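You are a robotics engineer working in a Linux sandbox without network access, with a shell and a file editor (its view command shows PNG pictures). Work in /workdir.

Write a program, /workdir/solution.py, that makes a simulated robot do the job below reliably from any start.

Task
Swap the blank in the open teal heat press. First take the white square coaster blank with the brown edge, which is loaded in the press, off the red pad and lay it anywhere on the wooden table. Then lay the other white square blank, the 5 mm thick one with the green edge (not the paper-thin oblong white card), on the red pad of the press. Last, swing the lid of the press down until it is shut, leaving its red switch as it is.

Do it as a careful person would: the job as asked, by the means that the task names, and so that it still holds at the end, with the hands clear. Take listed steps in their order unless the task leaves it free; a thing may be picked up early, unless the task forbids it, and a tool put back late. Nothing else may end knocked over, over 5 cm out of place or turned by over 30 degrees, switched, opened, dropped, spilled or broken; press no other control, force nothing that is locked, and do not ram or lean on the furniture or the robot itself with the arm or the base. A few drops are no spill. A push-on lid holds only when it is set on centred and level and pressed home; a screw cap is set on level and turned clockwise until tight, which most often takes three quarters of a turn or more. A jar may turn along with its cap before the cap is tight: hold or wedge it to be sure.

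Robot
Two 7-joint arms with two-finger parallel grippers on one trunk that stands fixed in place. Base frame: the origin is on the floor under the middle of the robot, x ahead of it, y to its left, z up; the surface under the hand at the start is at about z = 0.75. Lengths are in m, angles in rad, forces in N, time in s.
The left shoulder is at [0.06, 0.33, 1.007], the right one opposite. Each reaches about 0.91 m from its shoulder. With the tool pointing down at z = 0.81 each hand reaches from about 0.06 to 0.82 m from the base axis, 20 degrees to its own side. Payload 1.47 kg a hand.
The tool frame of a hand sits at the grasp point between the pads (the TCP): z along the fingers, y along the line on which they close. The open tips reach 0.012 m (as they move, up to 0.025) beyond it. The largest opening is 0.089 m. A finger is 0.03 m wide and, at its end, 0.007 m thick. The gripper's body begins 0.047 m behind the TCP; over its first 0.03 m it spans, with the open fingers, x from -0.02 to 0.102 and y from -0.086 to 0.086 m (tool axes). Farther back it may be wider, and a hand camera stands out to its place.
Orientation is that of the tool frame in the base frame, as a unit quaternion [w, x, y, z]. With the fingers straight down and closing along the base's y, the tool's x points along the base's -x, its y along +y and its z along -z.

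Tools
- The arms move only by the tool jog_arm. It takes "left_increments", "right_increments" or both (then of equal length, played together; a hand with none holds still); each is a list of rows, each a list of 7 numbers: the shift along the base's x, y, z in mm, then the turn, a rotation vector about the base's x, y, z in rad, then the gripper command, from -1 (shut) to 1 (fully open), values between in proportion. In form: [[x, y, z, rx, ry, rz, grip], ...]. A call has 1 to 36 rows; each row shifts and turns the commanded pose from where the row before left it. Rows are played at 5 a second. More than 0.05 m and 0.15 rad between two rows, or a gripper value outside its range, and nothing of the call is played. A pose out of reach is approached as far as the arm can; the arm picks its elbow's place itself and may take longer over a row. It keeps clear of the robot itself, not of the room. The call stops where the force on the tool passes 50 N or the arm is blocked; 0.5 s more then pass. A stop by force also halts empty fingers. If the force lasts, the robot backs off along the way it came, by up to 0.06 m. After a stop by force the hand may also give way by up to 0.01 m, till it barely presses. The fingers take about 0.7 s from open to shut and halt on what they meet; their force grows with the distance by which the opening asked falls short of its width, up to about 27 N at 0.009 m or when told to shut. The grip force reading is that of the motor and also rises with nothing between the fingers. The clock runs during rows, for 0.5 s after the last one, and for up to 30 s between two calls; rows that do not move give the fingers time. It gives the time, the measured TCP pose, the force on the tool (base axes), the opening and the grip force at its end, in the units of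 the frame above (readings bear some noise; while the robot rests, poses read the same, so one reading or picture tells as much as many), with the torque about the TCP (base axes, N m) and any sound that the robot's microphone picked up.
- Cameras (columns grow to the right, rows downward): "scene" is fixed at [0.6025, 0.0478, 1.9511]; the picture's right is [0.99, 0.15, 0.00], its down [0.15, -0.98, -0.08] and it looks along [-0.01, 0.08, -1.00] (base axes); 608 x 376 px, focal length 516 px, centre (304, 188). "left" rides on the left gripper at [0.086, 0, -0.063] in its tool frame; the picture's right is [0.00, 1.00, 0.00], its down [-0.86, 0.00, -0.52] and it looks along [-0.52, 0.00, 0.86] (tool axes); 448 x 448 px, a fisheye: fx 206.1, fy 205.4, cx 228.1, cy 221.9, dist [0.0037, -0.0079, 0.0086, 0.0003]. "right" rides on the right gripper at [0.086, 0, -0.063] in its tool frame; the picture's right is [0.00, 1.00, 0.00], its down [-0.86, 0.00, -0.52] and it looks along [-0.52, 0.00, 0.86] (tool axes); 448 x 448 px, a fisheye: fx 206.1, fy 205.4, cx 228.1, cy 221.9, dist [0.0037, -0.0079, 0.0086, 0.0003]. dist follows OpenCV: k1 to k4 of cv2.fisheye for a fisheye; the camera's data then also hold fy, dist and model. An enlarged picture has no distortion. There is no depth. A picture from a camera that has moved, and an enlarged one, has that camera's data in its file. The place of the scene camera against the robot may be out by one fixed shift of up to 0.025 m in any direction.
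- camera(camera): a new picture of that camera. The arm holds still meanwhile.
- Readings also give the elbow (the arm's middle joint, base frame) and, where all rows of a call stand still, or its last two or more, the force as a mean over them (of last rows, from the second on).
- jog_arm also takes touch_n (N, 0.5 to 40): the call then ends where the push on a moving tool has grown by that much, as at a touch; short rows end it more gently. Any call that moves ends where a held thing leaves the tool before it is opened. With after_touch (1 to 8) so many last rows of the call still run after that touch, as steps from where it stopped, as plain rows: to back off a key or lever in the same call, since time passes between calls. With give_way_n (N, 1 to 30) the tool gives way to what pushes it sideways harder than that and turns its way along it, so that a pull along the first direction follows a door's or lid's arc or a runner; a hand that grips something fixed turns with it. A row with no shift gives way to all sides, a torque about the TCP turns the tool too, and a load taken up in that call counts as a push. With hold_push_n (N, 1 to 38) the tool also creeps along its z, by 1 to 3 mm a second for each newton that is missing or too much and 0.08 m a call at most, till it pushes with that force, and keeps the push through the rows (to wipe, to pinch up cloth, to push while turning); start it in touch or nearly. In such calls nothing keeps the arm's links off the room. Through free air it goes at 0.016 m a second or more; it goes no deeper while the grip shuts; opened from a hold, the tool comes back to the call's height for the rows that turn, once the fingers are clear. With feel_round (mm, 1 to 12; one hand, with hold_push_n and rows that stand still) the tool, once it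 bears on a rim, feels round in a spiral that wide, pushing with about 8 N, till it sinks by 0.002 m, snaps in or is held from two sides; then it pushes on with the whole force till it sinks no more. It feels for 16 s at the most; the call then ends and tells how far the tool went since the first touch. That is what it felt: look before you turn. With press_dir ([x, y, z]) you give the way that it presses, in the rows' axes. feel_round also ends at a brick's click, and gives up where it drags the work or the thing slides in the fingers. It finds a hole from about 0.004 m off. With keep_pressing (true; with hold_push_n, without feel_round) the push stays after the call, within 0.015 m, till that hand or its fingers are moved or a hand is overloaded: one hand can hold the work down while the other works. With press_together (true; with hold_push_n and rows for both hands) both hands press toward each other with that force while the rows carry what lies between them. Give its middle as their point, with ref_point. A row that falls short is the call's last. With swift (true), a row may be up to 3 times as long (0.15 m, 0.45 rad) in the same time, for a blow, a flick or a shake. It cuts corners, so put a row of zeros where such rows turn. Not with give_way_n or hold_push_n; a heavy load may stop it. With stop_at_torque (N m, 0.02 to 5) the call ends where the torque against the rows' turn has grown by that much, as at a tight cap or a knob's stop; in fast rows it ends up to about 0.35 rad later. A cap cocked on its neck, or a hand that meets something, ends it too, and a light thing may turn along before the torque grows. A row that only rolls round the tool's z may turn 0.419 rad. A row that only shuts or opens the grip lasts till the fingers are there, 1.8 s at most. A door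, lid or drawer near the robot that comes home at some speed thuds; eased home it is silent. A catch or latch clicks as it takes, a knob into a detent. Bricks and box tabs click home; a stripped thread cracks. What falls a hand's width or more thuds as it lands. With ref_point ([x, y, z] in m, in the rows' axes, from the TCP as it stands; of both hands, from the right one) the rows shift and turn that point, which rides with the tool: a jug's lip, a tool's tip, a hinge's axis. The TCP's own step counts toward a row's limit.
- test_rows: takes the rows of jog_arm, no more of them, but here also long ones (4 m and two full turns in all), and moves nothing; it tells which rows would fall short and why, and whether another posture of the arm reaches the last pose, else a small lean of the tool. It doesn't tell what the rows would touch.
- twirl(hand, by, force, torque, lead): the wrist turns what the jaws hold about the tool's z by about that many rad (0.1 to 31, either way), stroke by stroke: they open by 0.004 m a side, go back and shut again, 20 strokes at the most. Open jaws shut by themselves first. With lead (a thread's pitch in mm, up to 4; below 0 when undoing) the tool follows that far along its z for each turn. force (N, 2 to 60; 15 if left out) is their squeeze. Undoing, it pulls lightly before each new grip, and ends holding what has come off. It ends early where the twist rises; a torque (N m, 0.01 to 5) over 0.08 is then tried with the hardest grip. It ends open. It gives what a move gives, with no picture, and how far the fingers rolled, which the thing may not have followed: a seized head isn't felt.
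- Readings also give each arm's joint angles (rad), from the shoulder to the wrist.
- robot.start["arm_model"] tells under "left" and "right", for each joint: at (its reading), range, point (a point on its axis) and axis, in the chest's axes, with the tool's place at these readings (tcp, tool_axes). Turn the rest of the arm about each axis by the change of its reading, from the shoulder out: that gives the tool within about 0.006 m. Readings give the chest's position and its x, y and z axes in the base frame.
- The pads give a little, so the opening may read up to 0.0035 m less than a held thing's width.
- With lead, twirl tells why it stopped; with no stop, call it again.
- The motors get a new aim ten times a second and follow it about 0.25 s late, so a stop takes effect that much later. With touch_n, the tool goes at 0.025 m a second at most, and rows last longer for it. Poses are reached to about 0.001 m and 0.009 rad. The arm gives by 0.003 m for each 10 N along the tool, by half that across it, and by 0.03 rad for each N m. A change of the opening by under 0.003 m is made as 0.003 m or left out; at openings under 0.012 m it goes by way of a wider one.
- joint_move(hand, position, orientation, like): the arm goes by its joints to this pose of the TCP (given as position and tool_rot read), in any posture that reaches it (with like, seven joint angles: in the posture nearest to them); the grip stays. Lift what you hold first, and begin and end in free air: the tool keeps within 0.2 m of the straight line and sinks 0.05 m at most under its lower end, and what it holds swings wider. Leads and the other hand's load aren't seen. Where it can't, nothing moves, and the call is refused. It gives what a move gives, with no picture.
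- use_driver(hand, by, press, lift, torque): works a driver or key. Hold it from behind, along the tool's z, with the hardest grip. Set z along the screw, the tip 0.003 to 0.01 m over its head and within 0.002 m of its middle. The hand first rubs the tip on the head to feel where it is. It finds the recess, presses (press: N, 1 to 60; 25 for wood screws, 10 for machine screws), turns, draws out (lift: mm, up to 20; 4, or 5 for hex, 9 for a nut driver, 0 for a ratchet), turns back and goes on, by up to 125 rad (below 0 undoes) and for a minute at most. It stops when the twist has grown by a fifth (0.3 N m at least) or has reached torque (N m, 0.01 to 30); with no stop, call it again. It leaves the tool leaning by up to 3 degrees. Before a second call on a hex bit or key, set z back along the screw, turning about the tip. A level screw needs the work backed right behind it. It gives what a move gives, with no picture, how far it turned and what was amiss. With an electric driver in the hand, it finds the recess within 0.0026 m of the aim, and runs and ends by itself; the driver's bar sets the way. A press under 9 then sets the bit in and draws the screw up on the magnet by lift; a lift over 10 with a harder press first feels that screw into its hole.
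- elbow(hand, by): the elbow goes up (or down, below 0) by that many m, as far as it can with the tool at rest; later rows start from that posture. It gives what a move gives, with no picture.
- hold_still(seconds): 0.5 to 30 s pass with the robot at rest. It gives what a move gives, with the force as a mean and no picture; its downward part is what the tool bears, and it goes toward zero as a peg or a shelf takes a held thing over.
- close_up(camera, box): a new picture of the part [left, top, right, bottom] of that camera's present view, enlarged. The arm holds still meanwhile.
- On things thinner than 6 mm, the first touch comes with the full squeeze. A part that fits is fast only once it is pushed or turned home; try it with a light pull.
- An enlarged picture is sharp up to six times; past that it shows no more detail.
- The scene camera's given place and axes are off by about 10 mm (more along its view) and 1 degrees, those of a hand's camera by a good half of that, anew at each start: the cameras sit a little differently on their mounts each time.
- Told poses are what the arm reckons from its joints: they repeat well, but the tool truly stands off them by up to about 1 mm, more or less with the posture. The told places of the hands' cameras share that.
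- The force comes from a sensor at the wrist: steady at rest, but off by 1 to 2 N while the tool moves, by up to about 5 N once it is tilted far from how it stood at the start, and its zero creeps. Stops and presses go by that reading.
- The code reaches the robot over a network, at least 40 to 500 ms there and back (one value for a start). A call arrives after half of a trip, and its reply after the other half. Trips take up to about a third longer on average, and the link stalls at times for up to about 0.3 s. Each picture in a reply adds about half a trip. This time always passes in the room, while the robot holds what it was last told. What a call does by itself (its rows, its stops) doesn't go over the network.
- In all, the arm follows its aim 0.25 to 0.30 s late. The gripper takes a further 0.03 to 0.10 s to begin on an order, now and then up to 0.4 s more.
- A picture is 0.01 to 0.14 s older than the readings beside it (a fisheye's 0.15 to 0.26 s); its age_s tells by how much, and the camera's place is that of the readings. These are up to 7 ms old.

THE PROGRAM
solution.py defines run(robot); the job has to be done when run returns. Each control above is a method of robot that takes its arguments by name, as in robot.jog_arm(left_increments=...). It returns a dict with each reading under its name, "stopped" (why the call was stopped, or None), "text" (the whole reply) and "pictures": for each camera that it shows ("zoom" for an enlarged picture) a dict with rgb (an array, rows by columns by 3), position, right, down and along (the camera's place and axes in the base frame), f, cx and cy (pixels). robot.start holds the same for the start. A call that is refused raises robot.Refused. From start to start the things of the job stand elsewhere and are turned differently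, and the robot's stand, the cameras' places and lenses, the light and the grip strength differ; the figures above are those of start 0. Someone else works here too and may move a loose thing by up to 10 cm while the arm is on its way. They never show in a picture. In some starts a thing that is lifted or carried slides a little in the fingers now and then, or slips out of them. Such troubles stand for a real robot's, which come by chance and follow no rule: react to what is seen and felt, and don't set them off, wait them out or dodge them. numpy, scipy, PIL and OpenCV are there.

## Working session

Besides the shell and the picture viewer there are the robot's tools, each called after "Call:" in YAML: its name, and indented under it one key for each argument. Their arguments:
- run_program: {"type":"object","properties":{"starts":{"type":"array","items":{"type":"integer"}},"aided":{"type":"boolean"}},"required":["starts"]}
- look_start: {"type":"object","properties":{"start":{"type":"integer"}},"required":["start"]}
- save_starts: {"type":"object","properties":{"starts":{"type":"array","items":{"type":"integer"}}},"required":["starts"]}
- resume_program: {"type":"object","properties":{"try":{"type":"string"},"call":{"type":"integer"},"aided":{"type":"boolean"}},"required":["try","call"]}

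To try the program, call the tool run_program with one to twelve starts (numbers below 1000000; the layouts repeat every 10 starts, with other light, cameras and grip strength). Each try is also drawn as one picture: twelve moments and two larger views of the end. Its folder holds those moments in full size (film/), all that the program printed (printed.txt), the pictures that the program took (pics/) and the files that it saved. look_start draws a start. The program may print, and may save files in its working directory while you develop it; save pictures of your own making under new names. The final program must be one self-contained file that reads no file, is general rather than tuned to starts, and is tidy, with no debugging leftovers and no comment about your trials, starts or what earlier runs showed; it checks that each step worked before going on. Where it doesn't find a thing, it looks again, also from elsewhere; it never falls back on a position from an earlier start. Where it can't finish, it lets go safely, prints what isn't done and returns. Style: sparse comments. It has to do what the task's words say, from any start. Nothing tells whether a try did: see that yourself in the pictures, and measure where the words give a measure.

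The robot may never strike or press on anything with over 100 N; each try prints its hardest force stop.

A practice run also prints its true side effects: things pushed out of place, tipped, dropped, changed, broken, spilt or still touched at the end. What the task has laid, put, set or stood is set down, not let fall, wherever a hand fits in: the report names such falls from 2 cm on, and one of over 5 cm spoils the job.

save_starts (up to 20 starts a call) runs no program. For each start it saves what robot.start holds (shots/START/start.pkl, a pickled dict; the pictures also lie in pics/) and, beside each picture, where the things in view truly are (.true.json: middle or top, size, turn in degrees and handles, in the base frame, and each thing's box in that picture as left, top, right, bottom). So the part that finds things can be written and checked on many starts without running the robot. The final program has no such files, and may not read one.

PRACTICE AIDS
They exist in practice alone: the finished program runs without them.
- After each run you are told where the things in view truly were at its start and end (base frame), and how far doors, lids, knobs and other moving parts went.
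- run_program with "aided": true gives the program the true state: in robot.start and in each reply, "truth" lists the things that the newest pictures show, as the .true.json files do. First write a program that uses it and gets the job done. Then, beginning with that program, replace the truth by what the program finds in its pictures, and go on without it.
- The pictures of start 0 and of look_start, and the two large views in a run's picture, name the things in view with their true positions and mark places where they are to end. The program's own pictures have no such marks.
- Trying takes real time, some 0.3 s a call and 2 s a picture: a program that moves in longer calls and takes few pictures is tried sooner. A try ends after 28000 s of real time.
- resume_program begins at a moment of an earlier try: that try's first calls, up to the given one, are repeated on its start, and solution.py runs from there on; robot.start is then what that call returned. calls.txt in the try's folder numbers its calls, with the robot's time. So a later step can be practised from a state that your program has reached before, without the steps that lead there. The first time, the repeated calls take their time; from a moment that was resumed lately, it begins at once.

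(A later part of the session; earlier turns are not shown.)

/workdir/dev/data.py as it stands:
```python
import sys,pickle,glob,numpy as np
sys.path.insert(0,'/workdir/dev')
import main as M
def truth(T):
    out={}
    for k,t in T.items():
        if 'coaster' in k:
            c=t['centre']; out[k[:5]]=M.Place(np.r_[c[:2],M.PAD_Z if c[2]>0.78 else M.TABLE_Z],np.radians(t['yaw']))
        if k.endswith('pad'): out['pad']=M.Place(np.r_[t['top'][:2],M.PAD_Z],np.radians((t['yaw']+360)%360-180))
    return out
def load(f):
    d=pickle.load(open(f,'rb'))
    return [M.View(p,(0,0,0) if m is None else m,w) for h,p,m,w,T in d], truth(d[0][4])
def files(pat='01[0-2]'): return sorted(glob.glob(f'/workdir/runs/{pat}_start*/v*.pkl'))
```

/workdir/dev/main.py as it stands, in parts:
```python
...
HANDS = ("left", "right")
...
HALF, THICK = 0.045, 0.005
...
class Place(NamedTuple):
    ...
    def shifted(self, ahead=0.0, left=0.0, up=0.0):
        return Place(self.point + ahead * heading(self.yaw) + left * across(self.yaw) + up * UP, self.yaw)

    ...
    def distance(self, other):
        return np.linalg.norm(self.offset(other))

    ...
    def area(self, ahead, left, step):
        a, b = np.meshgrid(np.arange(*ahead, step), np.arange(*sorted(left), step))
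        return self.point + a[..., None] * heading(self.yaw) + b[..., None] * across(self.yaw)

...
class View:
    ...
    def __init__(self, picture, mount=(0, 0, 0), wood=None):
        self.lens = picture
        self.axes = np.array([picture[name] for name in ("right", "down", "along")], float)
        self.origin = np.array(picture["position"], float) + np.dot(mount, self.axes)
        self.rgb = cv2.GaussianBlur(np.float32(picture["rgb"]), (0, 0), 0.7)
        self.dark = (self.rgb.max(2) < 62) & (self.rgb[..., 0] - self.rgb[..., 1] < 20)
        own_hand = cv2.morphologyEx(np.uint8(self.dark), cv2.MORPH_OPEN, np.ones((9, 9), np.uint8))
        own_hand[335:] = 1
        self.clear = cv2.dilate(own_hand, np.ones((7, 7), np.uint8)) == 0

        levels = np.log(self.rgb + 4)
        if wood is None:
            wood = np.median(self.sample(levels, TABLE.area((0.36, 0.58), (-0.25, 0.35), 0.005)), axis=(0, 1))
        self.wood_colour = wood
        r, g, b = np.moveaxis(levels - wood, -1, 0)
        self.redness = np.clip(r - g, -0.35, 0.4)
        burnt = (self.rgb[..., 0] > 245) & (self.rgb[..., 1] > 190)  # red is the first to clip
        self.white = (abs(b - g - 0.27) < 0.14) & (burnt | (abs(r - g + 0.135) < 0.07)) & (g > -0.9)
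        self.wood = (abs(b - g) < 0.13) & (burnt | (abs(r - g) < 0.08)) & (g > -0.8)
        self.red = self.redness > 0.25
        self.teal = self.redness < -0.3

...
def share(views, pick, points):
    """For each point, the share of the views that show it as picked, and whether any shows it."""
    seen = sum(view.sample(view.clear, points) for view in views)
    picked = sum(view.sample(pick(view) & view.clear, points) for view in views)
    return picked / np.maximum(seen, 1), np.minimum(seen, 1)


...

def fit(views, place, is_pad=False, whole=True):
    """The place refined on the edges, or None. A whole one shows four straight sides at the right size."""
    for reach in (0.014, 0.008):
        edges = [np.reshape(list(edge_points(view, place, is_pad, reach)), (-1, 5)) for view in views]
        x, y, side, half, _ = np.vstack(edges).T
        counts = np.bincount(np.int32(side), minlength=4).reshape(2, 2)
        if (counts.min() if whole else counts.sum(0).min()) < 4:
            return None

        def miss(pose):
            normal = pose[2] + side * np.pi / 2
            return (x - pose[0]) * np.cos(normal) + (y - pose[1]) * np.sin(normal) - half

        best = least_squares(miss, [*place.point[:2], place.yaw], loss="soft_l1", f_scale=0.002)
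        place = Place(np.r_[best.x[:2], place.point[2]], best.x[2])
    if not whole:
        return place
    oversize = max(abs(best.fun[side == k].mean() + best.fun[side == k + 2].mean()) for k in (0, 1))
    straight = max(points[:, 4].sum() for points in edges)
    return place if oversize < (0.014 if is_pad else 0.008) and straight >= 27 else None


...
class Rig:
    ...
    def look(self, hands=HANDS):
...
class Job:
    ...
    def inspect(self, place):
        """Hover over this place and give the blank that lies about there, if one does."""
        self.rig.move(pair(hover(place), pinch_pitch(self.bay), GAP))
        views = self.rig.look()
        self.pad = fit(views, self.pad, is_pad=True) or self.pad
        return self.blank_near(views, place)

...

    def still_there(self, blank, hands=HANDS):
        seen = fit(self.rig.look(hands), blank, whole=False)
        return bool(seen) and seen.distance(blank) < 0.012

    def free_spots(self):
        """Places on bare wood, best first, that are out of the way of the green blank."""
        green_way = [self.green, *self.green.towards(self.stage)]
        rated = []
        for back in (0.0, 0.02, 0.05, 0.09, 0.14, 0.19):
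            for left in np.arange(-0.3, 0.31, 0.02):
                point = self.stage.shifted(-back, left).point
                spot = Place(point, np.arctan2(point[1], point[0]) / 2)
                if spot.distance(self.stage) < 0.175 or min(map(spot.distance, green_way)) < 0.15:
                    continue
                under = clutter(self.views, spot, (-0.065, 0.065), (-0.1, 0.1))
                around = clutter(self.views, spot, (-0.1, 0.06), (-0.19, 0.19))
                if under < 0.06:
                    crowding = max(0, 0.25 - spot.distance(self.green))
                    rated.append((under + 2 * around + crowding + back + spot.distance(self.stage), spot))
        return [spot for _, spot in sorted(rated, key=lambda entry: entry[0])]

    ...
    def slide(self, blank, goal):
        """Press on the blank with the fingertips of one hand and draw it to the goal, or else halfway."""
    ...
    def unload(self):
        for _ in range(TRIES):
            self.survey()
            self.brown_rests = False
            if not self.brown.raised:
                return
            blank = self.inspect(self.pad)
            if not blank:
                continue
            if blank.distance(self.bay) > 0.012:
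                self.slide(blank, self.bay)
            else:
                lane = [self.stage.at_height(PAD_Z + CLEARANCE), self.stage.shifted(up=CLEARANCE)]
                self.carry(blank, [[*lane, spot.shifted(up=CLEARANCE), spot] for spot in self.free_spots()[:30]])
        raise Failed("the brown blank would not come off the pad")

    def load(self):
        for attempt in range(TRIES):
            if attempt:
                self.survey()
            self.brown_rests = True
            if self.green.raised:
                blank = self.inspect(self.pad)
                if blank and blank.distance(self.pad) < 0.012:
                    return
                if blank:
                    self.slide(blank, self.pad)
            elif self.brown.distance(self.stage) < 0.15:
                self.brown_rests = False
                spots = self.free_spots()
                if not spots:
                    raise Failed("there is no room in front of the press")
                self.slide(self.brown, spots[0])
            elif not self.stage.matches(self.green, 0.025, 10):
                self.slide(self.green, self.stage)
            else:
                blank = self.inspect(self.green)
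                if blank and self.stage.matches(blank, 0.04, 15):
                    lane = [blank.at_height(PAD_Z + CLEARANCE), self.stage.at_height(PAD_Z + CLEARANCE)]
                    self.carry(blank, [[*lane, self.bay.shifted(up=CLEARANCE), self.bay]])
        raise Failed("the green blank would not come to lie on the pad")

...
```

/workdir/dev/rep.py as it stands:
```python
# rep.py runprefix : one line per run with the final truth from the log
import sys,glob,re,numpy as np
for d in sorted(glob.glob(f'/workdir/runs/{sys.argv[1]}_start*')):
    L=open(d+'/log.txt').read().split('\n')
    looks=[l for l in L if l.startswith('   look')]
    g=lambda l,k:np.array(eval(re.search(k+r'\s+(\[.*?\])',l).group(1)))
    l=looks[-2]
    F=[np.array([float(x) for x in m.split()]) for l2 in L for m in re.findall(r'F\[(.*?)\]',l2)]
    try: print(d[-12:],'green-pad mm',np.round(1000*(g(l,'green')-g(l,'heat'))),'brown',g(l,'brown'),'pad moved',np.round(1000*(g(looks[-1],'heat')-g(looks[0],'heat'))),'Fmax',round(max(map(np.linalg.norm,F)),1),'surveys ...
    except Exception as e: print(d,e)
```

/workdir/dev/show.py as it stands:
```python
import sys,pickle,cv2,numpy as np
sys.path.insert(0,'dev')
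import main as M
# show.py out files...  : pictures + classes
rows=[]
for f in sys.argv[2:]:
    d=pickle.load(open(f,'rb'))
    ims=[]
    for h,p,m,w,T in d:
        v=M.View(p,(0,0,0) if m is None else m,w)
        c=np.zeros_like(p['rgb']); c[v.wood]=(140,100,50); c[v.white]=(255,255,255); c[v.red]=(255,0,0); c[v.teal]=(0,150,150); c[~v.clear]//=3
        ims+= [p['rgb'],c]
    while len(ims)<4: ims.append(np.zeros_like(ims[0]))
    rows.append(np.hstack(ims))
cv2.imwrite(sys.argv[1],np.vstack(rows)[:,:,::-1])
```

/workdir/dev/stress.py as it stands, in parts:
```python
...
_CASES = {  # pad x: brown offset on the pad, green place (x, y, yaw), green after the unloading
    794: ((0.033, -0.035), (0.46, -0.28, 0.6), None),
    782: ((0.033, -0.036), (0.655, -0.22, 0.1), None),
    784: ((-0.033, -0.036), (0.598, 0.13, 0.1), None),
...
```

Call:
run_program:
  starts: [4,3,6,0,9,7,1,8]
  aided: true

```text
start 4: the program ran to its end; ended at 421 s after 243 calls; force stops 0; side effects: none; picture: runs/015_start4/film.png
truly, at the start (base frame, m): brown edged coaster blank middle [0.794, 0.145, 0.802], turned -176.0 degrees; craft table top [0.695, 0.444, 0.75], turned -176.0 degrees; green edged coaster blank middle [0.403, -0.19, 0.752], turned -10.0 degrees; heat press pad top [0.794, 0.145, 0.799], turned -176.0 degrees; heat press lid middle [0.895, 0.153, 0.93], turned to 79.9 degrees (shut -1.0, open 80.0)
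truly, at the end (base frame, m): brown edged coaster blank middle [0.557, 0.305, 0.752], turned -167.0 degrees; craft table top [0.695, 0.444, 0.75], turned -176.0 degrees; heat press pad top [0.794, 0.145, 0.799], turned -176.0 degrees; heat press lid middle [0.803, 0.146, 0.83], turned to -0.1 degrees (shut -1.0, open 80.0); heat press switch middle [0.692, 0.078, 0.798], slid to 0.0 (shut 0.0, open 0.016); heat press platen middle [0.794, 0.145, 0.809], turned to 0.1 degrees (shut -2.0, open 2.0); brush water glass middle [0.81, -0.144, 0.8], turned -176.0 degrees; flower transfer sheet middle [0.762, -0.033, 0.75], turned -72.0 degrees; heat press middle [0.799, 0.146, 0.795], turned -176.0 degrees; sponge middle [0.674, -0.345, 0.766]; glue stick middle [0.632, 0.514, 0.798], turned -176.0 degrees; colored pencil middle [0.838, 0.392, 0.82], turned 180.0 degrees
truly, parts that move: heat press lid turns from -1 (shut) to 80 (open) degrees: 79.9 at the start, -0.1 to 79.9 on the way, -0.1 at the end; heat press switch slides from 0 (shut) to 16 (open) mm: 0 at the start, 0 to 0 on the way, 0 at the end; heat press platen turns from -2 (shut) to 2 (open) degrees: -0 at the start, -0.1 to 0.1 on the way, 0.1 at the end
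slide !still_there slide slide !can !can | set up 794 | slide carry slide !can carry lower done

start 3: the program ran to its end; ended at 302 s after 209 calls; force stops 0; side effects: none; picture: runs/015_start3/film.png
truly, at the start (base frame, m): brown edged coaster blank middle [0.782, 0.067, 0.802], turned 177.0 degrees; craft table top [0.719, 0.375, 0.75], turned 177.0 degrees; green edged coaster blank middle [0.616, -0.133, 0.752], turned 97.0 degrees; heat press pad top [0.782, 0.067, 0.799], turned 177.0 degrees; heat press lid middle [0.883, 0.063, 0.93], turned to 79.9 degrees (shut -1.0, open 80.0)
truly, at the end (base frame, m): brown edged coaster blank middle [0.565, 0.254, 0.752], turned -168.0 degrees; craft table top [0.719, 0.375, 0.75], turned 177.0 degrees; heat press pad top [0.782, 0.067, 0.799], turned 177.0 degrees; heat press lid middle [0.791, 0.067, 0.83], turned to -0.1 degrees (shut -1.0, open 80.0); heat press switch middle [0.672, 0.012, 0.798], slid to 0.0 (shut 0.0, open 0.016); flower transfer sheet middle [0.729, -0.106, 0.75], turned -79.0 degrees; brush water glass middle [0.764, -0.222, 0.8], turned 178.0 degrees; glue stick middle [0.664, 0.453, 0.798], turned 177.0 degrees; heat press platen middle [0.782, 0.067, 0.809], turned to 0.1 degrees (shut -2.0, open 2.0); heat press middle [0.787, 0.067, 0.795], turned 177.0 degrees; colored pencil middle [0.854, 0.307, 0.82], turned 173.0 degrees; colored pencil middle [0.855, 0.314, 0.82], turned 177.0 degrees; sponge middle [0.606, -0.405, 0.766]; colored pencil middle [0.854, 0.322, 0.82], turned -178.0 degrees; pen pot middle [0.838, 0.315, 0.799], turned 177.0 degrees
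truly, parts that move: heat press lid turns from -1 (shut) to 80 (open) degrees: 79.9 at the start, -0.1 to 80 on the way, -0.1 at the end; heat press platen turns from -2 (shut) to 2 (open) degrees: -0 at the start, -0.1 to 0.1 on the way, 0.1 at the end; heat press switch slides from 0 (shut) to 16 (open) mm: 0 at the start, 0 to 0 on the way, 0 at the end; spray bottle trigger turns from 0 (shut) to 20 (open) degrees: -0 at the start, -0 to -0 on the way, -0 at the end; hole punch lever turns from 0 (shut) to 16 (open) degrees: -0 at the start, -0 to -0 on the way, -0 at the end
slide slide | set up 782 | slide carry slide carry lower done

start 6: the program crashed; ended at 489 s after 367 calls; force stops 0; side effects: none; picture: runs/015_start6/film.png
truly, at the start (base frame, m): brown edged coaster blank middle [0.784, 0.139, 0.802], turned -179.0 degrees; craft table top [0.702, 0.442, 0.75], turned -179.0 degrees; green edged coaster blank middle [0.547, 0.079, 0.752], turned -63.0 degrees; heat press pad top [0.784, 0.139, 0.799], turned -179.0 degrees; heat press lid middle [0.885, 0.14, 0.93], turned to 79.9 degrees (shut -1.0, open 80.0)
truly, at the end (base frame, m): brown edged coaster blank middle [0.587, -0.108, 0.752], turned 175.0 degrees; green edged coaster blank middle [0.575, 0.141, 0.752], turned -88.0 degrees; heat press pad top [0.784, 0.139, 0.799], turned -179.0 degrees; heat press lid middle [0.885, 0.14, 0.93], turned to 79.8 degrees (shut -1.0, open 80.0); heat press switch middle [0.678, 0.077, 0.798], slid to 0.0 (shut 0.0, open 0.016); flower transfer sheet middle [0.741, -0.037, 0.75], turned -75.0 degrees; heat press middle [0.789, 0.139, 0.795], turned -179.0 degrees; heat press platen middle [0.863, 0.14,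 0.935], turned to -0.1 degrees (shut -2.0, open 2.0); brush water glass middle [0.783, -0.151, 0.8], turned -179.0 degrees; colored pencil middle [0.841, 0.382, 0.82], turned 176.0 degrees; pen pot middle [0.825, 0.389, 0.799], turned -179.0 degrees; colored pencil middle [0.841, 0.39, 0.82], turned -179.0 degrees; colored pencil middle [0.841, 0.397, 0.82], turned -175.0 degrees; flower transfer sheet middle [0.846, -0.04, 0.75], turned -102.0 degrees
truly, parts that move: heat press lid turns from -1 (shut) to 80 (open) degrees: 79.9 at the start, 79.8 to 79.9 on the way, 79.8 at the end; heat press switch slides from 0 (shut) to 16 (open) mm: 0 at the start, 0 to 0 on the way, 0 at the end; heat press platen turns from -2 (shut) to 2 (open) degrees: -0 at the start, -0.1 to -0 on the way, -0.1 at the end
slide slide | set up 784 | slide carry carry !still_there carry !still_there carry !still_there slide carry !still_there carry !still_there carry !still_there carry !still_there carry !still_there carry !still_there Traceback (most recent call last):
  File "<frozen runpy>", line 203, in _run_module_as_main
  File "<frozen runpy>", line 88, in _run_code
  File "solution.py", line 741, in run
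    job.load(); job.shut_lid(); print('done')
    ~~~~~~~~^^
  File "solution.py", line 598, in load
    raise Failed("the green blank would not come to lie on the pad")
<run_path>.Failed: the green blank would not come to lie on the pad

start 0: the program ran to its end; ended at 305 s after 208 calls; force stops 0; side effects: none; picture: runs/015_start0/film.png
truly, at the start (base frame, m): brown edged coaster blank middle [0.736, 0.213, 0.802], turned -176.0 degrees; craft table top [0.636, 0.512, 0.75], turned -176.0 degrees; green edged coaster blank middle [0.329, -0.025, 0.752], turned 143.0 degrees; heat press pad top [0.736, 0.213, 0.799], turned -176.0 degrees; heat press lid middle [0.837, 0.221, 0.93], turned to 79.9 degrees (shut -1.0, open 80.0)
truly, at the end (base frame, m): brown edged coaster blank middle [0.567, -0.007, 0.752], turned 167.0 degrees; craft table top [0.636, 0.512, 0.75], turned -176.0 degrees; heat press pad top [0.736, 0.213, 0.799], turned -176.0 degrees; heat press lid middle [0.745, 0.214, 0.83], turned to -0.1 degrees (shut -1.0, open 80.0); heat press switch middle [0.633, 0.146, 0.798], slid to 0.0 (shut 0.0, open 0.016); heat press platen middle [0.736, 0.213, 0.809], turned to 0.1 degrees (shut -2.0, open 2.0); sponge middle [0.616, -0.277, 0.766]; brush water glass middle [0.752, -0.076, 0.8], turned -176.0 degrees; heat press middle [0.741, 0.214, 0.795], turned -176.0 degrees; flower transfer sheet middle [0.704, 0.035, 0.75], turned -72.0 degrees; art brush middle [0.746, -0.267, 0.755], turned -91.0 degrees; colored pencil middle [0.779, 0.46, 0.82], turned 180.0 degrees; colored pencil middle [0.779, 0.467, 0.82], turned -176.0 degrees; colored pencil middle [0.778, 0.474, 0.82], turned -171.0 degrees
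truly, parts that move: heat press lid turns from -1 (shut) to 80 (open) degrees: 79.9 at the start, -0.1 to 80 on the way, -0.1 at the end; heat press switch slides from 0 (shut) to 16 (open) mm: 0 at the start, 0 to 0 on the way, 0 at the end; heat press platen turns from -2 (shut) to 2 (open) degrees: -0 at the start, -0.1 to 0.1 on the way, 0.1 at the end; hole punch lever turns from 0 (shut) to 16 (open) degrees: -0 at the start, -0 to -0 on the way, -0 at the end
slide | set up 736 | slide carry slide | set up 2 | slide carry lower done

start 9: the program ran to its end; ended at 361 s after 228 calls; force stops 0; side effects: none; picture: runs/015_start9/film.png
truly, at the start (base frame, m): brown edged coaster blank middle [0.734, -0.063, 0.802], turned 174.0 degrees; craft table top [0.69, 0.248, 0.75], turned 174.0 degrees; green edged coaster blank middle [0.457, -0.1, 0.752], turned -53.0 degrees; heat press pad top [0.734, -0.063, 0.799], turned 174.0 degrees; heat press lid middle [0.835, -0.074, 0.93], turned to 79.9 degrees (shut -1.0, open 80.0)
truly, at the end (base frame, m): brown edged coaster blank middle [0.547, 0.135, 0.752], turned -174.0 degrees; craft table top [0.69, 0.248, 0.75], turned 174.0 degrees; heat press pad top [0.734, -0.063, 0.799], turned 174.0 degrees; heat press lid middle [0.743, -0.064, 0.83], turned to -0.1 degrees (shut -1.0, open 80.0); heat press switch middle [0.621, -0.112, 0.798], slid to 0.0 (shut 0.0, open 0.016); glue stick middle [0.641, 0.329, 0.798], turned 174.0 degrees; heat press platen middle [0.734, -0.063, 0.809], turned to 0.1 degrees (shut -2.0, open 2.0); heat press middle [0.739, -0.064, 0.795], turned 174.0 degrees; flower transfer sheet middle [0.671, -0.233, 0.75], turned -82.0 degrees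; colored pencil middle [0.821, 0.171, 0.82], turned 169.0 degrees; colored pencil middle [0.823, 0.186, 0.82], turned 178.0 degrees; colored pencil middle [0.822, 0.178, 0.82], turned 174.0 degrees; pen pot middle [0.806, 0.18, 0.799], turned 174.0 degrees; brush water glass middle [0.698, -0.351, 0.8], turned 174.0 degrees; blank card middle [0.634, 0.45, 0.75], turned -108.0 degrees; flower transfer sheet middle [0.775, -0.249, 0.75], turned -109.0 degrees
truly, parts that move: heat press lid turns from -1 (shut) to 80 (open) degrees: 79.9 at the start, -0.1 to 80 on the way, -0.1 at the end; heat press switch slides from 0 (shut) to 16 (open) mm: 0 at the start, 0 to 0 on the way, 0 at the end; heat press platen turns from -2 (shut) to 2 (open) degrees: -0 at the start, -0.2 to 0.1 on the way, 0.1 at the end
slide !still_there slide | set up 734 | slide carry slide | set up 2 | slide carry lower done

start 7: the program ran to its end; ended at 361 s after 207 calls; force stops 0; side effects: none; picture: runs/015_start7/film.png
truly, at the start (base frame, m): brown edged coaster blank middle [0.73, 0.152, 0.802], turned -177.0 degrees; craft table top [0.639, 0.453, 0.75], turned -177.0 degrees; green edged coaster blank middle [0.377, 0.194, 0.752], turned -125.0 degrees; heat press pad top [0.73, 0.152, 0.799], turned -177.0 degrees; heat press lid middle [0.831, 0.157, 0.93], turned to 79.9 degrees (shut -1.0, open 80.0)
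truly, at the end (base frame, m): brown edged coaster blank middle [0.533, -0.038, 0.752], turned 178.0 degrees; craft table top [0.639, 0.453, 0.75], turned -177.0 degrees; heat press pad top [0.73, 0.152, 0.799], turned -177.0 degrees; heat press lid middle [0.739, 0.153, 0.83], turned to -0.1 degrees (shut -1.0, open 80.0); heat press switch middle [0.626, 0.087, 0.798], slid to 0.0 (shut 0.0, open 0.016); heat press platen middle [0.73, 0.152, 0.809], turned to 0.1 degrees (shut -2.0, open 2.0); brush water glass middle [0.738, -0.138, 0.8], turned -177.0 degrees; heat press middle [0.735, 0.152, 0.795], turned -177.0 degrees; flower transfer sheet middle [0.693, -0.025, 0.75], turned -73.0 degrees; sponge middle [0.597, -0.334, 0.766]; colored pencil middle [0.78, 0.397, 0.82], turned 178.0 degrees; colored pencil middle [0.78, 0.405, 0.82], turned -177.0 degrees; colored pencil middle [0.78, 0.412, 0.82], turned -173.0 degrees; pen pot middle [0.764, 0.404, 0.799], turned -177.0 degrees; glue stick middle [0.578, 0.526, 0.798], turned -177.0 degrees; flower transfer sheet middle [0.798, -0.025, 0.75], turned -100.0 degrees
truly, parts that move: heat press lid turns from -1 (shut) to 80 (open) degrees: 79.9 at the start, -0.1 to 80 on the way, -0.1 at the end; heat press switch slides from 0 (shut) to 16 (open) mm: 0 at the start, 0 to 0 on the way, 0 at the end; heat press platen turns from -2 (shut) to 2 (open) degrees: -0 at the start, -0.2 to 0.1 on the way, 0.1 at the end
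slide slide | set up 730 | slide carry slide carry lower done

start 1: the program ran to its end; ended at 361 s after 208 calls; force stops 0; side effects: none; picture: runs/015_start1/film.png
truly, at the start (base frame, m): brown edged coaster blank middle [0.765, 0.144, 0.802], turned -179.0 degrees; craft table top [0.684, 0.448, 0.75], turned -179.0 degrees; green edged coaster blank middle [0.344, -0.154, 0.752], turned -128.0 degrees; heat press pad top [0.765, 0.144, 0.799], turned -179.0 degrees; heat press lid middle [0.866, 0.146, 0.93], turned to 79.9 degrees (shut -1.0, open 80.0)
truly, at the end (base frame, m): brown edged coaster blank middle [0.538, 0.32, 0.752], turned -165.0 degrees; craft table top [0.684, 0.448, 0.75], turned -179.0 degrees; heat press pad top [0.765, 0.144, 0.799], turned -179.0 degrees; heat press lid middle [0.774, 0.144, 0.83], turned to -0.1 degrees (shut -1.0, open 80.0); heat press switch middle [0.659, 0.083, 0.798], slid to 0.0 (shut 0.0, open 0.016); heat press platen middle [0.765, 0.144, 0.809], turned to 0.0 degrees (shut -2.0, open 2.0); brush water glass middle [0.764, -0.146, 0.8], turned -179.0 degrees; flower transfer sheet middle [0.722, -0.031, 0.75], turned -75.0 degrees; sponge middle [0.616, -0.338, 0.766]; heat press middle [0.77, 0.144, 0.795], turned -179.0 degrees; glue stick middle [0.625, 0.522, 0.798], turned -179.0 degrees; colored pencil middle [0.823, 0.388, 0.82], turned 176.0 degrees; colored pencil middle [0.823, 0.395, 0.82], turned -179.0 degrees; colored pencil middle [0.822, 0.402, 0.82], turned -175.0 degrees; pen pot middle [0.806, 0.395, 0.799], turned -179.0 degrees
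truly, parts that move: heat press lid turns from -1 (shut) to 80 (open) degrees: 79.9 at the start, -0.1 to 79.9 on the way, -0.1 at the end; heat press platen turns from -2 (shut) to 2 (open) degrees: -0 at the start, -0.2 to 0.1 on the way, 0 at the end; heat press switch slides from 0 (shut) to 16 (open) mm: 0 at the start, 0 to 0 on the way, 0 at the end; hole punch lever turns from 0 (shut) to 16 (open) degrees: -0 at the start, -0 to -0 on the way, -0 at the end
slide slide | set up 765 | slide carry slide carry lower done

start 8: the program crashed; ended at 229 s after 167 calls; force stops 0; side effects: none; picture: runs/015_start8/film.png
truly, at the start (base frame, m): brown edged coaster blank middle [0.787, 0.175, 0.802], turned -174.0 degrees; craft table top [0.676, 0.469, 0.75], turned -174.0 degrees; green edged coaster blank middle [0.491, -0.059, 0.752], turned 18.0 degrees; heat press pad top [0.787, 0.175, 0.799], turned -174.0 degrees; heat press lid middle [0.888, 0.186, 0.93], turned to 79.9 degrees (shut -1.0, open 80.0)
truly, at the end (base frame, m): brown edged coaster blank middle [0.825, 0.143, 0.802], turned -173.0 degrees; craft table top [0.676, 0.469, 0.75], turned -174.0 degrees; green edged coaster blank middle [0.491, -0.059, 0.752], turned 18.0 degrees; heat press pad top [0.787, 0.175, 0.799], turned -174.0 degrees; heat press lid middle [0.887, 0.186, 0.93], turned to 79.9 degrees (shut -1.0, open 80.0); heat press platen middle [0.866, 0.183, 0.935], turned to -0.0 degrees (shut -2.0, open 2.0); heat press switch middle [0.687, 0.103, 0.798], slid to 0.0 (shut 0.0, open 0.016); heat press middle [0.792, 0.175, 0.795], turned -174.0 degrees; colored pencil middle [0.82, 0.422, 0.82], turned -178.0 degrees; flower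 transfer sheet middle [0.762, -0.004, 0.75], turned -70.0 degrees; colored pencil middle [0.82, 0.43, 0.82], turned -174.0 degrees; colored pencil middle [0.819, 0.437, 0.82], turned -169.0 degrees; pen pot middle [0.803, 0.428, 0.799], turned -174.0 degrees; flower transfer sheet middle [0.866, 0.002, 0.75], turned -97.0 degrees; brush water glass middle [0.814, -0.114, 0.8], turned -174.0 degrees; patterned card middle [0.993, 0.361, 0.751], turned -176.0 degrees
truly, parts that move: heat press lid turns from -1 (shut) to 80 (open) degrees: 79.9 at the start, 79.9 to 79.9 on the way, 79.9 at the end; heat press switch slides from 0 (shut) to 16 (open) mm: 0 at the start, 0 to 0 on the way, 0 at the end; heat press platen turns from -2 (shut) to 2 (open) degrees: -0 at the start, -0 to -0 on the way, -0 at the end
slide !still_there slide | set up 787 | !inspect !inspect !inspect !inspect !inspect !inspect !inspect slide !inspect !inspect Traceback (most recent call last):
  File "<frozen runpy>", line 203, in _run_module_as_main
  File "<frozen runpy>", line 88, in _run_code
  File "solution.py", line 739, in run
    job.unload()
    ~~~~~~~~~~^^
  File "solution.py", line 572, in unload
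    raise Failed("the brown blank would not come off the pad")
<run_path>.Failed: the brown blank would not come off the pad
```

```bash
cd /workdir && grep -v '^   t=' runs/015_start6/log.txt | sed -n '/SETUP/,$p' | grep -n -B9 -m2 'still_there False' | cut -c1-170; grep -B1 'blank_near None' runs/015_start8/log.txt | head -4 | cut -c1-150; a=$(grep -B1 -m1 'still_there False' runs/015_start6/log.txt | grep -o 'look [0-9]*' | cut -c6-); b=$(grep -B1 -m1 'blank_near None' runs/015_start8/log.txt | grep -o 'look [0-9]*' | cut -c6-); echo $a $b; python3 dev/show.py /tmp/a.png runs/015_start6/v$(printf %02d $a).pkl runs/015_start8/v$(printf %02d $b).pkl
```

```text
46-<< inspect (0.5919,0.1286,0.7500|9.5) (0.7887,0.1418,0.7995|1.0)
47->> carry (0.5919,0.1286,0.7500|9.5) [[(0.5919,0.1286,0.8175|9.5) (0.5837,0.1383,0.8175|1.0) (0.7887,0.1418,0.8175|1.0) (0.7887
48-<< can True
49-   look 19 brown [0.587, -0.108, 0.752] 175.0 0; green [0.594, 0.128, 0.752] -81.0 0; heat  [0.784, 0.139, 0.799] -179.0 ;
50-<< still_there True
51-<< touch 0.0020
52-<< touch 0.0002
53-<< holding True
54-   look 20 brown [0.587, -0.108, 0.752] 175.0 0; green [0.595, 0.129, 0.753] -80.0 0; heat  [0.784, 0.139, 0.799] -179.0 ;
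55:<< still_there False
--
63-<< inspect (0.5916,0.1302,0.7500|9.5) (0.7886,0.1416,0.7995|1.0)
64->> carry (0.5916,0.1302,0.7500|9.5) [[(0.5916,0.1302,0.8175|9.5) (0.5837,0.1380,0.8175|1.0) (0.7886,0.1416,0.8175|1.0) (0.7886
65-<< can True
66-   look 23 brown [0.587, -0.108, 0.752] 175.0 0; green [0.594, 0.13, 0.752] -81.0 0; heat  [0.784, 0.139, 0.799] -179.0 ;
67-<< still_there True
68-<< touch 0.0020
69-<< touch 0.0003
70-<< holding True
71-   look 24 brown [0.587, -0.108, 0.752] 175.0 0; green [0.595, 0.131, 0.752] -80.0 0; heat  [0.784, 0.139, 0.799] -179.0 ;
72:<< still_there False
   look 10 brown [0.825, 0.143, 0.802] -173.0 0; green [0.491, -0.059, 0.752] 18.0 0; heat  [0.787, 0.175, 0.799] -174.0 ;
<< blank_near None
--
   look 12 brown [0.825, 0.143, 0.802] -173.0 0; green [0.491, -0.059, 0.752] 18.0 0; heat  [0.787, 0.175, 0.799] -174.0 ;
20 10
```

View /tmp/a.png

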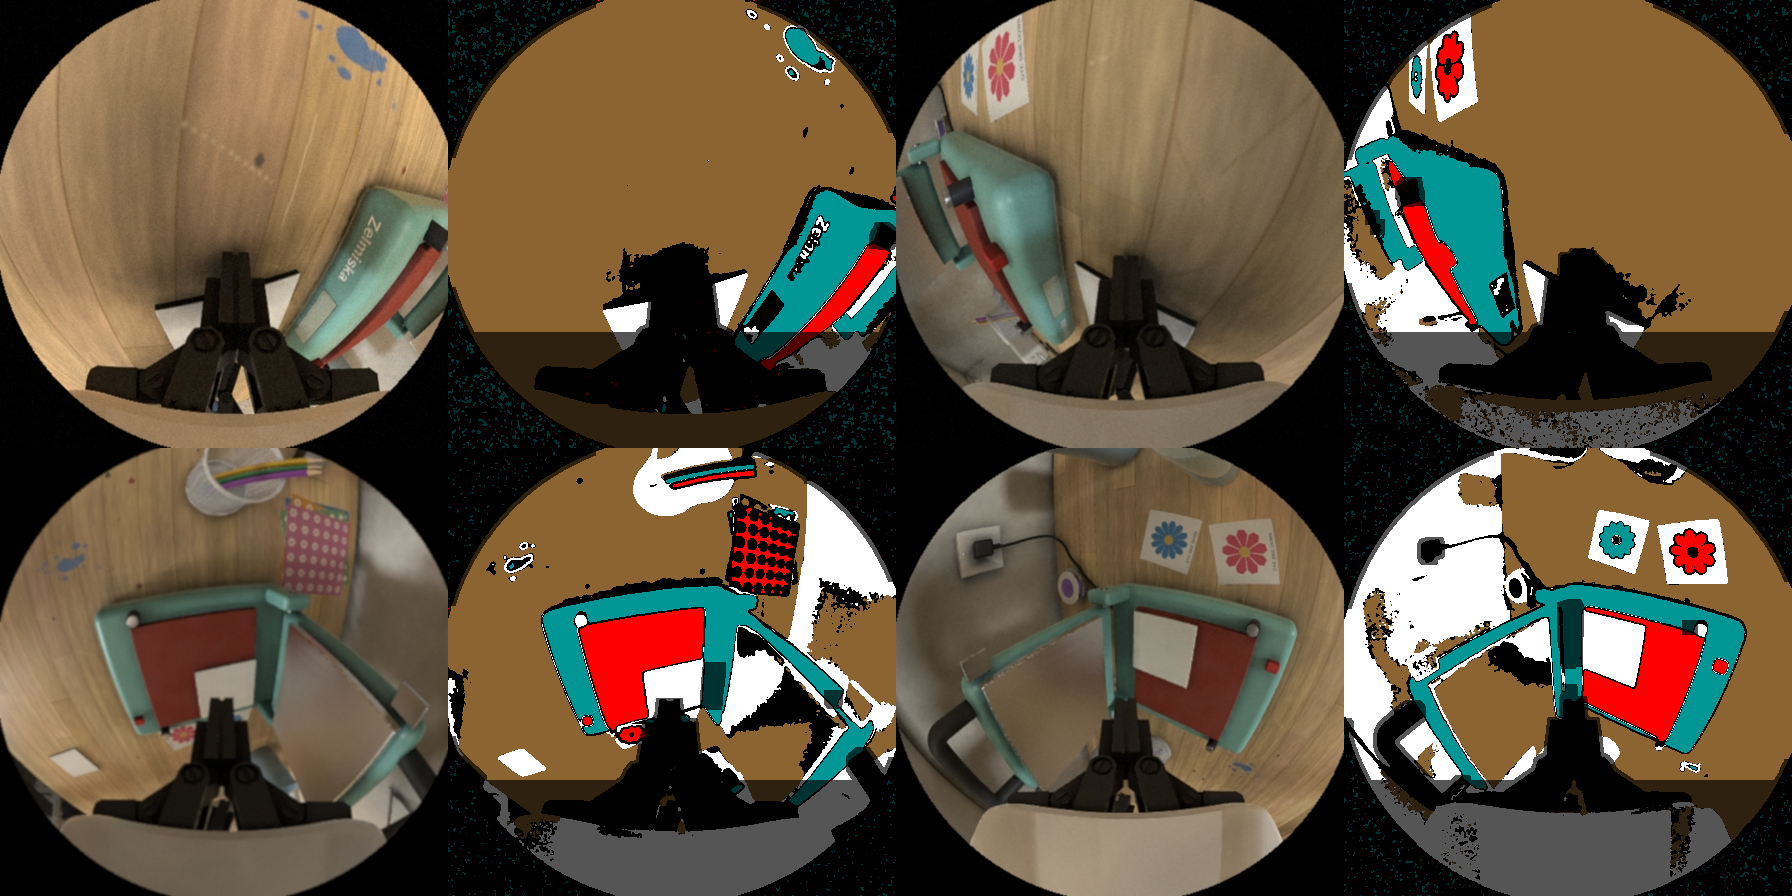

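```bash
cd /workdir && python3 - <<'EOF'
s=open('dev/main.py').read()
s=s.replace('''        self.dark = (self.rgb.max(2) < 62) & (self.rgb[..., 0] - self.rgb[..., 1] < 20)
        own_hand = cv2.morphologyEx(np.uint8(self.dark), cv2.MORPH_OPEN, np.ones((9, 9), np.uint8))
        own_hand[335:] = 1
''','''        self.dark = (self.rgb.max(2) < 62) & (abs(self.rgb[..., 0] - self.rgb[..., 1] - 6) < 14)
        own_hand = cv2.morphologyEx(np.uint8(self.dark), cv2.MORPH_OPEN, np.ones((9, 9), np.uint8))
        own_hand[:225], own_hand[335:] = 0, 1
''')
open('dev/main.py','w').write(s)
EOF
cat > /tmp/ev3.py <<'EOF'
import sys,re,os; sys.path.insert(0,'/workdir/dev')
from data import *
np.set_printoptions(precision=2,suppress=True,linewidth=200)
def score(views,b,h):
    top=b.shifted(up=M.THICK).area((-h,h+.001),(-h,h+.001),0.002)
    bare,seen=M.share(views,lambda v:v.wood|v.red|v.teal,top)
    return bare.sum()/max(seen.sum(),1),seen.mean()
R=[]
for d in sorted(glob.glob('/workdir/runs/01[0-5]_start*')):
    for l in open(d+'/log.txt'):
        m=re.match(r'<< blank_near \((.*),(.*),(.*)\|(.*)\)',l)
        if m: x=list(map(float,m.groups())); b=M.Place(np.array(x[:3]),np.radians(x[3])); n=0
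        if l.startswith('   look'): k=int(l.split()[1])
        if l.startswith('<< still_there'):
            views,T=load(f'{d}/v{k:02d}.pkl'); n+=1
            err=min(b.distance(T[q]) for q in('brown','green'))
            kind='slide' if len(views)==1 else f'pinch{n}'
            R.append((kind,err,*score(views,b,.037),*[score(views,b.shifted(*s),.037)[0] for s in((.025,0),(-.025,0),(0,.025),(0,-.025))],d[-11:],k))
for kind in('slide','pinch1','pinch2'):
    A=np.array([r[1:8] for r in R if r[0]==kind]); ok=A[:,0]<0.015; q=[0,1,5,50,95,99,100]
    print(kind,ok.sum(),'err',np.percentile(1000*A[ok,0],q),'\n  bare',np.percentile(A[ok,1],q),'\n  seen',np.percentile(A[ok,2],q))
    for j in range(4): print('  shifted',j,np.percentile(A[ok,3+j],q))
    print('  moved',A[~ok][:,:2].T)
print(sorted([(round(r[2],2),r[0],round(r[1],4),r[-2],r[-1]) for r in R if r[1]<0.015])[-6:])
EOF
python3 -W ignore /tmp/ev3.py; python3 -W ignore /tmp/ev.py '01[0-5]'
```

```text
slide 78 err [0.1  0.25 0.82 2.4  5.04 6.28 6.53] 
  bare [0.   0.   0.   0.   0.   0.   0.01] 
  seen [0.73 0.73 0.76 0.82 0.9  0.9  0.91]
  shifted 0 [0.06 0.12 0.14 0.22 0.32 0.33 0.34]
  shifted 1 [0.   0.03 0.09 0.22 0.28 0.3  0.31]
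  shifted 2 [0.08 0.09 0.15 0.23 0.28 0.3  0.3 ]
  shifted 3 [0.01 0.01 0.05 0.16 0.29 0.32 0.36]
  moved [[0.07 0.1  0.09 0.05 0.03 0.04 0.03]
 [0.7  0.97 0.93 0.6  0.35 0.45 0.35]]
pinch1 90 err [0.36 0.4  0.59 1.97 3.32 3.91 3.97] 
  bare [0.   0.   0.   0.   0.   0.02 0.03] 
  seen [0.09 0.1  0.14 0.2  0.27 0.3  0.3 ]
  shifted 0 [0.37 0.4  0.44 0.57 0.75 0.8  0.81]
  shifted 1 [0.23 0.24 0.25 0.41 0.55 0.56 0.57]
  shifted 2 [0.21 0.24 0.27 0.38 0.49 0.53 0.57]
  shifted 3 [0.18 0.18 0.26 0.37 0.52 0.67 0.69]
  moved [[0.03 0.04 0.03 0.03 0.03 0.03 0.04 0.03 0.04 0.03 0.07]
 [0.6  0.61 0.43 0.41 0.44 0.43 0.69 0.45 0.64 0.5  0.67]]
pinch2 90 err [0.1  0.1  0.41 1.84 3.91 4.67 4.84] 
  bare [0.   0.   0.   0.   0.   0.01 0.01] 
  seen [0.11 0.12 0.14 0.21 0.28 0.28 0.29]
  shifted 0 [0.2  0.24 0.27 0.45 0.56 0.58 0.59]
  shifted 1 [0.24 0.24 0.26 0.43 0.58 0.59 0.59]
  shifted 2 [0.05 0.06 0.1  0.26 0.45 0.49 0.53]
  shifted 3 [0.11 0.13 0.15 0.35 0.52 0.57 0.58]
  moved []
[(np.float32(0.01), 'pinch1', np.float64(0.0028), '013_start24', 2), (np.float32(0.01), 'pinch2', np.float64(0.0011), '013_start24', 10), (np.float32(0.01), 'pinch2', np.float64(0.0043), '013_start56', 10), (np.float32(0.01), 'slide', np.float64(0.0018), '/015_start3', 19), (np.float32(0.02), 'pinch1', np.float64(0.0031), '/015_start6', 15), (np.float32(0.03), 'pinch1', np.float64(0.0031), '013_start24', 9)]
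pads 301 missed [] err [0.004 0.007 0.013]
ok True 599 [0.004 0.008 0.017]
ok False 480 [0.003 0.008 0.014]
min white [0.049 0.778 0.948 1.   ] max spread [0.048 0.188 3.665 3.965] min spread [0.033 0.125 0.198 3.797] min level [-3.318  0.127  0.215  0.44 ]
miss 011_start26/v05.pkl brown False [0.557 0.318 0.75 ]
miss 012_start34/v02.pkl green True [ 0.403 -0.19   0.75 ]
miss 012_start41/v02.pkl green True [ 0.344 -0.154  0.75 ]
miss 012_start44/v02.pkl green True [ 0.403 -0.19   0.75 ]
miss 013_start56/v12.pkl brown False [0.556 0.316 0.75 ]
miss 014_start66/v05.pkl brown False [0.557 0.316 0.75 ]
miss 014_start76/v05.pkl brown False [0.557 0.314 0.75 ]
```

```bash
cd /workdir && python3 - <<'EOF'
s=open('dev/main.py').read()
s=s.replace("own_hand[:225], own_hand[335:] = 0, 1","own_hand[335:] = 1")
old=s[s.index("    def still_there("):s.index("    def free_spots(")]
new='''    def still_there(self, blank, hands=HANDS):
        top = blank.shifted(up=THICK).area((-0.037, 0.038), (-0.037, 0.038), 0.002)
        bare, seen = share(self.rig.look(hands), lambda view: view.wood | view.red | view.teal, top)
        return bare.sum() < 0.1 * seen.sum()

'''
s=s.replace(old,new)
s=s.replace('''def fit(views, place, is_pad=False, whole=True):
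    """The place refined on the edges, or None. A whole one shows four straight sides at the right size."""''','''def fit(views, place, is_pad=False):
    """The place refined on the edges; None unless they are four straight sides of the right size."""''')
s=s.replace('''        counts = np.bincount(np.int32(side), minlength=4).reshape(2, 2)
        if (counts.min() if whole else counts.sum(0).min()) < 4:
''','''        if np.bincount(np.int32(side), minlength=4).min() < 4:
''')
s=s.replace('''    if not whole:
        return place
''','')
s=s.replace('''            blank = self.inspect(self.pad)
            if not blank:
                continue
            if blank.distance(self.bay) > 0.012:
                self.slide(blank, self.bay)
''','''            blank = self.inspect(self.pad)
            if not blank or blank.distance(self.bay) > 0.012:
                self.slide(blank or self.brown, self.bay)
''')
s=s.replace('''                if blank:
                    self.slide(blank, self.pad)
''','''                self.slide(blank or self.green, self.pad)
''')
open('dev/main.py','w').write(s)
EOF
python3 -W ignore /tmp/ev.py '01[0-5]'; grep -n -A4 '>> slide' runs/015_start8/log.txt | grep -v ' t=' | tail -4 | cut -c1-150;  grep -A9 -m1 'SETUP' runs/015_start3/log.txt | cut -c1-100 | head -0; grep -h -B1 '<< touch' runs/015_start[43]/log.txt | head -0; for r in 4 3 1; do awk '/>> slide.*0.7995/{p=1} p&&/<< touch/{getline; print; p=0}' runs/015_start$r/log.txt | cut -c1-150; done; python3 dev/rep.py 015
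```

```text
pads 301 missed [] err [0.004 0.007 0.013]
ok True 599 [0.004 0.008 0.018]
ok False 476 [0.003 0.008 0.014]
min white [0.814 0.923 0.998 1.   ] max spread [0.047 0.142 0.212 0.522] min spread [0.033 0.121 0.156 0.238] min level [0.033 0.13  0.216 0.441]
miss 011_start26/v05.pkl brown False [0.557 0.318 0.75 ]
miss 012_start34/v02.pkl green True [ 0.403 -0.19   0.75 ]
miss 012_start41/v02.pkl green True [ 0.344 -0.154  0.75 ]
miss 012_start44/v02.pkl green True [ 0.403 -0.19   0.75 ]
miss 013_start56/v12.pkl brown False [0.556 0.316 0.75 ]
miss 014_start66/v05.pkl brown False [0.557 0.316 0.75 ]
miss 014_start76/v05.pkl brown False [0.557 0.314 0.75 ]
37-<< can True
--
128:>> slide (0.8250,0.1458,0.7995|6.5) (0.7711,0.1748,0.7995|6.5)
131-<< can True
   t=96.0 | l [0.8246 0.1093 0.8284] e[-0.2 -0.1 -0.2] F[-1.6  0.4  6.1] q[ 0.3  1.1  0.   0.9 -0.3  0.8  2.1] 
   t=202.2 | l [0.7881 0.141  0.8284] e[ 0.4 -1.2 -0.1] F[ 0.3 -1.2  4.5] q[ 0.3  0.9  0.   1.3 -0.3  0.6  2.1] 
   t=46.4 | l [0.8114 0.0278 0.8292] e[0.2 0.  0.1] F[0.4 1.4 4.8] q[ 0.4  1.2  0.   0.8 -0.3  0.8  2.1] 
   t=128.9 | l [0.7793 0.0645 0.8292] e[ 0.3 -0.6  0. ] F[ 0.8 -0.9  4.1] q[ 0.3  0.9  0.1  1.2 -0.3  0.6  2.1] 
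   t=52.9 | l [0.7941 0.1067 0.829 ] e[ 0.2 -0.1 -0.2] F[-1.2  1.4  5.5] q[ 0.3  0.9  0.   1.2 -0.3  0.6  2.1] 
   t=155.5 | l [0.7594 0.1419 0.829 ] e[ 1.6 -1.4 -0.3] F[ 1.  -1.1  4.8] q[ 0.3  0.8  0.   1.5 -0.3  0.5  2.1] 
s/015_start0 green-pad mm [0. 3. 3.] brown [ 0.567 -0.007  0.752] pad moved [0. 0. 0.] Fmax 10.5 surveys 8 multi 0
s/015_start1 green-pad mm [ 7. -1.  3.] brown [0.538 0.32  0.752] pad moved [0. 0. 0.] Fmax 11.0 surveys 8 multi 0
s/015_start3 green-pad mm [ 4. -2.  3.] brown [0.565 0.254 0.752] pad moved [0. 0. 0.] Fmax 14.1 surveys 8 multi 0
s/015_start4 green-pad mm [3. 0. 3.] brown [0.557 0.305 0.752] pad moved [0. 0. 0.] Fmax 12.4 surveys 9 multi 0
s/015_start6 green-pad mm [-208.    1.  -47.] brown [ 0.587 -0.108  0.752] pad moved [0. 0. 0.] Fmax 7.4 surveys 15 multi 0
s/015_start7 green-pad mm [ 0. -2.  3.] brown [ 0.533 -0.038  0.752] pad moved [0. 0. 0.] Fmax 10.7 surveys 8 multi 0
s/015_start8 green-pad mm [-296. -234.  -47.] brown [0.825 0.143 0.802] pad moved [0. 0. 0.] Fmax 5.2 surveys 13 multi 0
s/015_start9 green-pad mm [-1.  3.  3.] brown [0.547 0.135 0.752] pad moved [0. 0. 0.] Fmax 10.4 surveys 9 multi 0
```

```bash
cd /workdir && awk '/>> slide.*0.7500/{p=1} p{print} /<< slide/{p=0}' runs/015_start3/log.txt | grep -o ' t=[0-9.]* | [lr] \[[^]]*\] e\[[^]]*\] F\[[^]]*\]' | tail -7; python3 - <<'EOF'
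s=open('/workdir/dev/stress.py').read()
s=s.replace("782: ((0.033, -0.036), (0.655, -0.22, 0.1), None)","782: ((0.033, 0.036), None, (0.59, -0.02, 0.7))")
s=s.replace("794: ((0.033, -0.035), (0.46, -0.28, 0.6), None)","794: ((0.033, 0.036), (0.38, -0.29, 0.6), None)")
s=s.replace("    787:","    742: ((0.033, -0.036), None, (0.6, -0.15, 0.5)),\n    787:")
open('/workdir/dev/stress.py','w').write(s)
EOF
cat dev/main.py dev/debug.py dev/stress.py > solution.py
```

```text
 t=182.6 | r [ 0.6624 -0.2228  0.92  ] e[-0.1 -0.8  1. ] F[ 0.1 -0.2  0.3]
 t=185.3 | r [ 0.6593 -0.2179  0.8892] e[-0.6 -0.2  0.2] F[0.1 0.1 0.2]
 t=190.7 | r [ 0.6596 -0.218   0.7907] e[-0.3 -0.3 -0.3] F[-0.1 -0.2  0.5]
 t=193.9 | r [ 0.6605 -0.2176  0.7785] e[0.6 0.1 7.5] F[ 0.  -0.1  1.1]
 t=198.7 | r [0.5893 0.0729 0.7785] e[-1.2 -1.4  0. ] F[-0.5 -1.9  5.1]
 t=199.5 | r [0.5883 0.0736 0.7952] e[-2.2 -0.7 -3.3] F[0.3 0.1 0.2]
 t=200.9 | r [0.5885 0.0733 0.9145] e[-2. -1. -4.] F[ 0.1  0.  -0.1]
```

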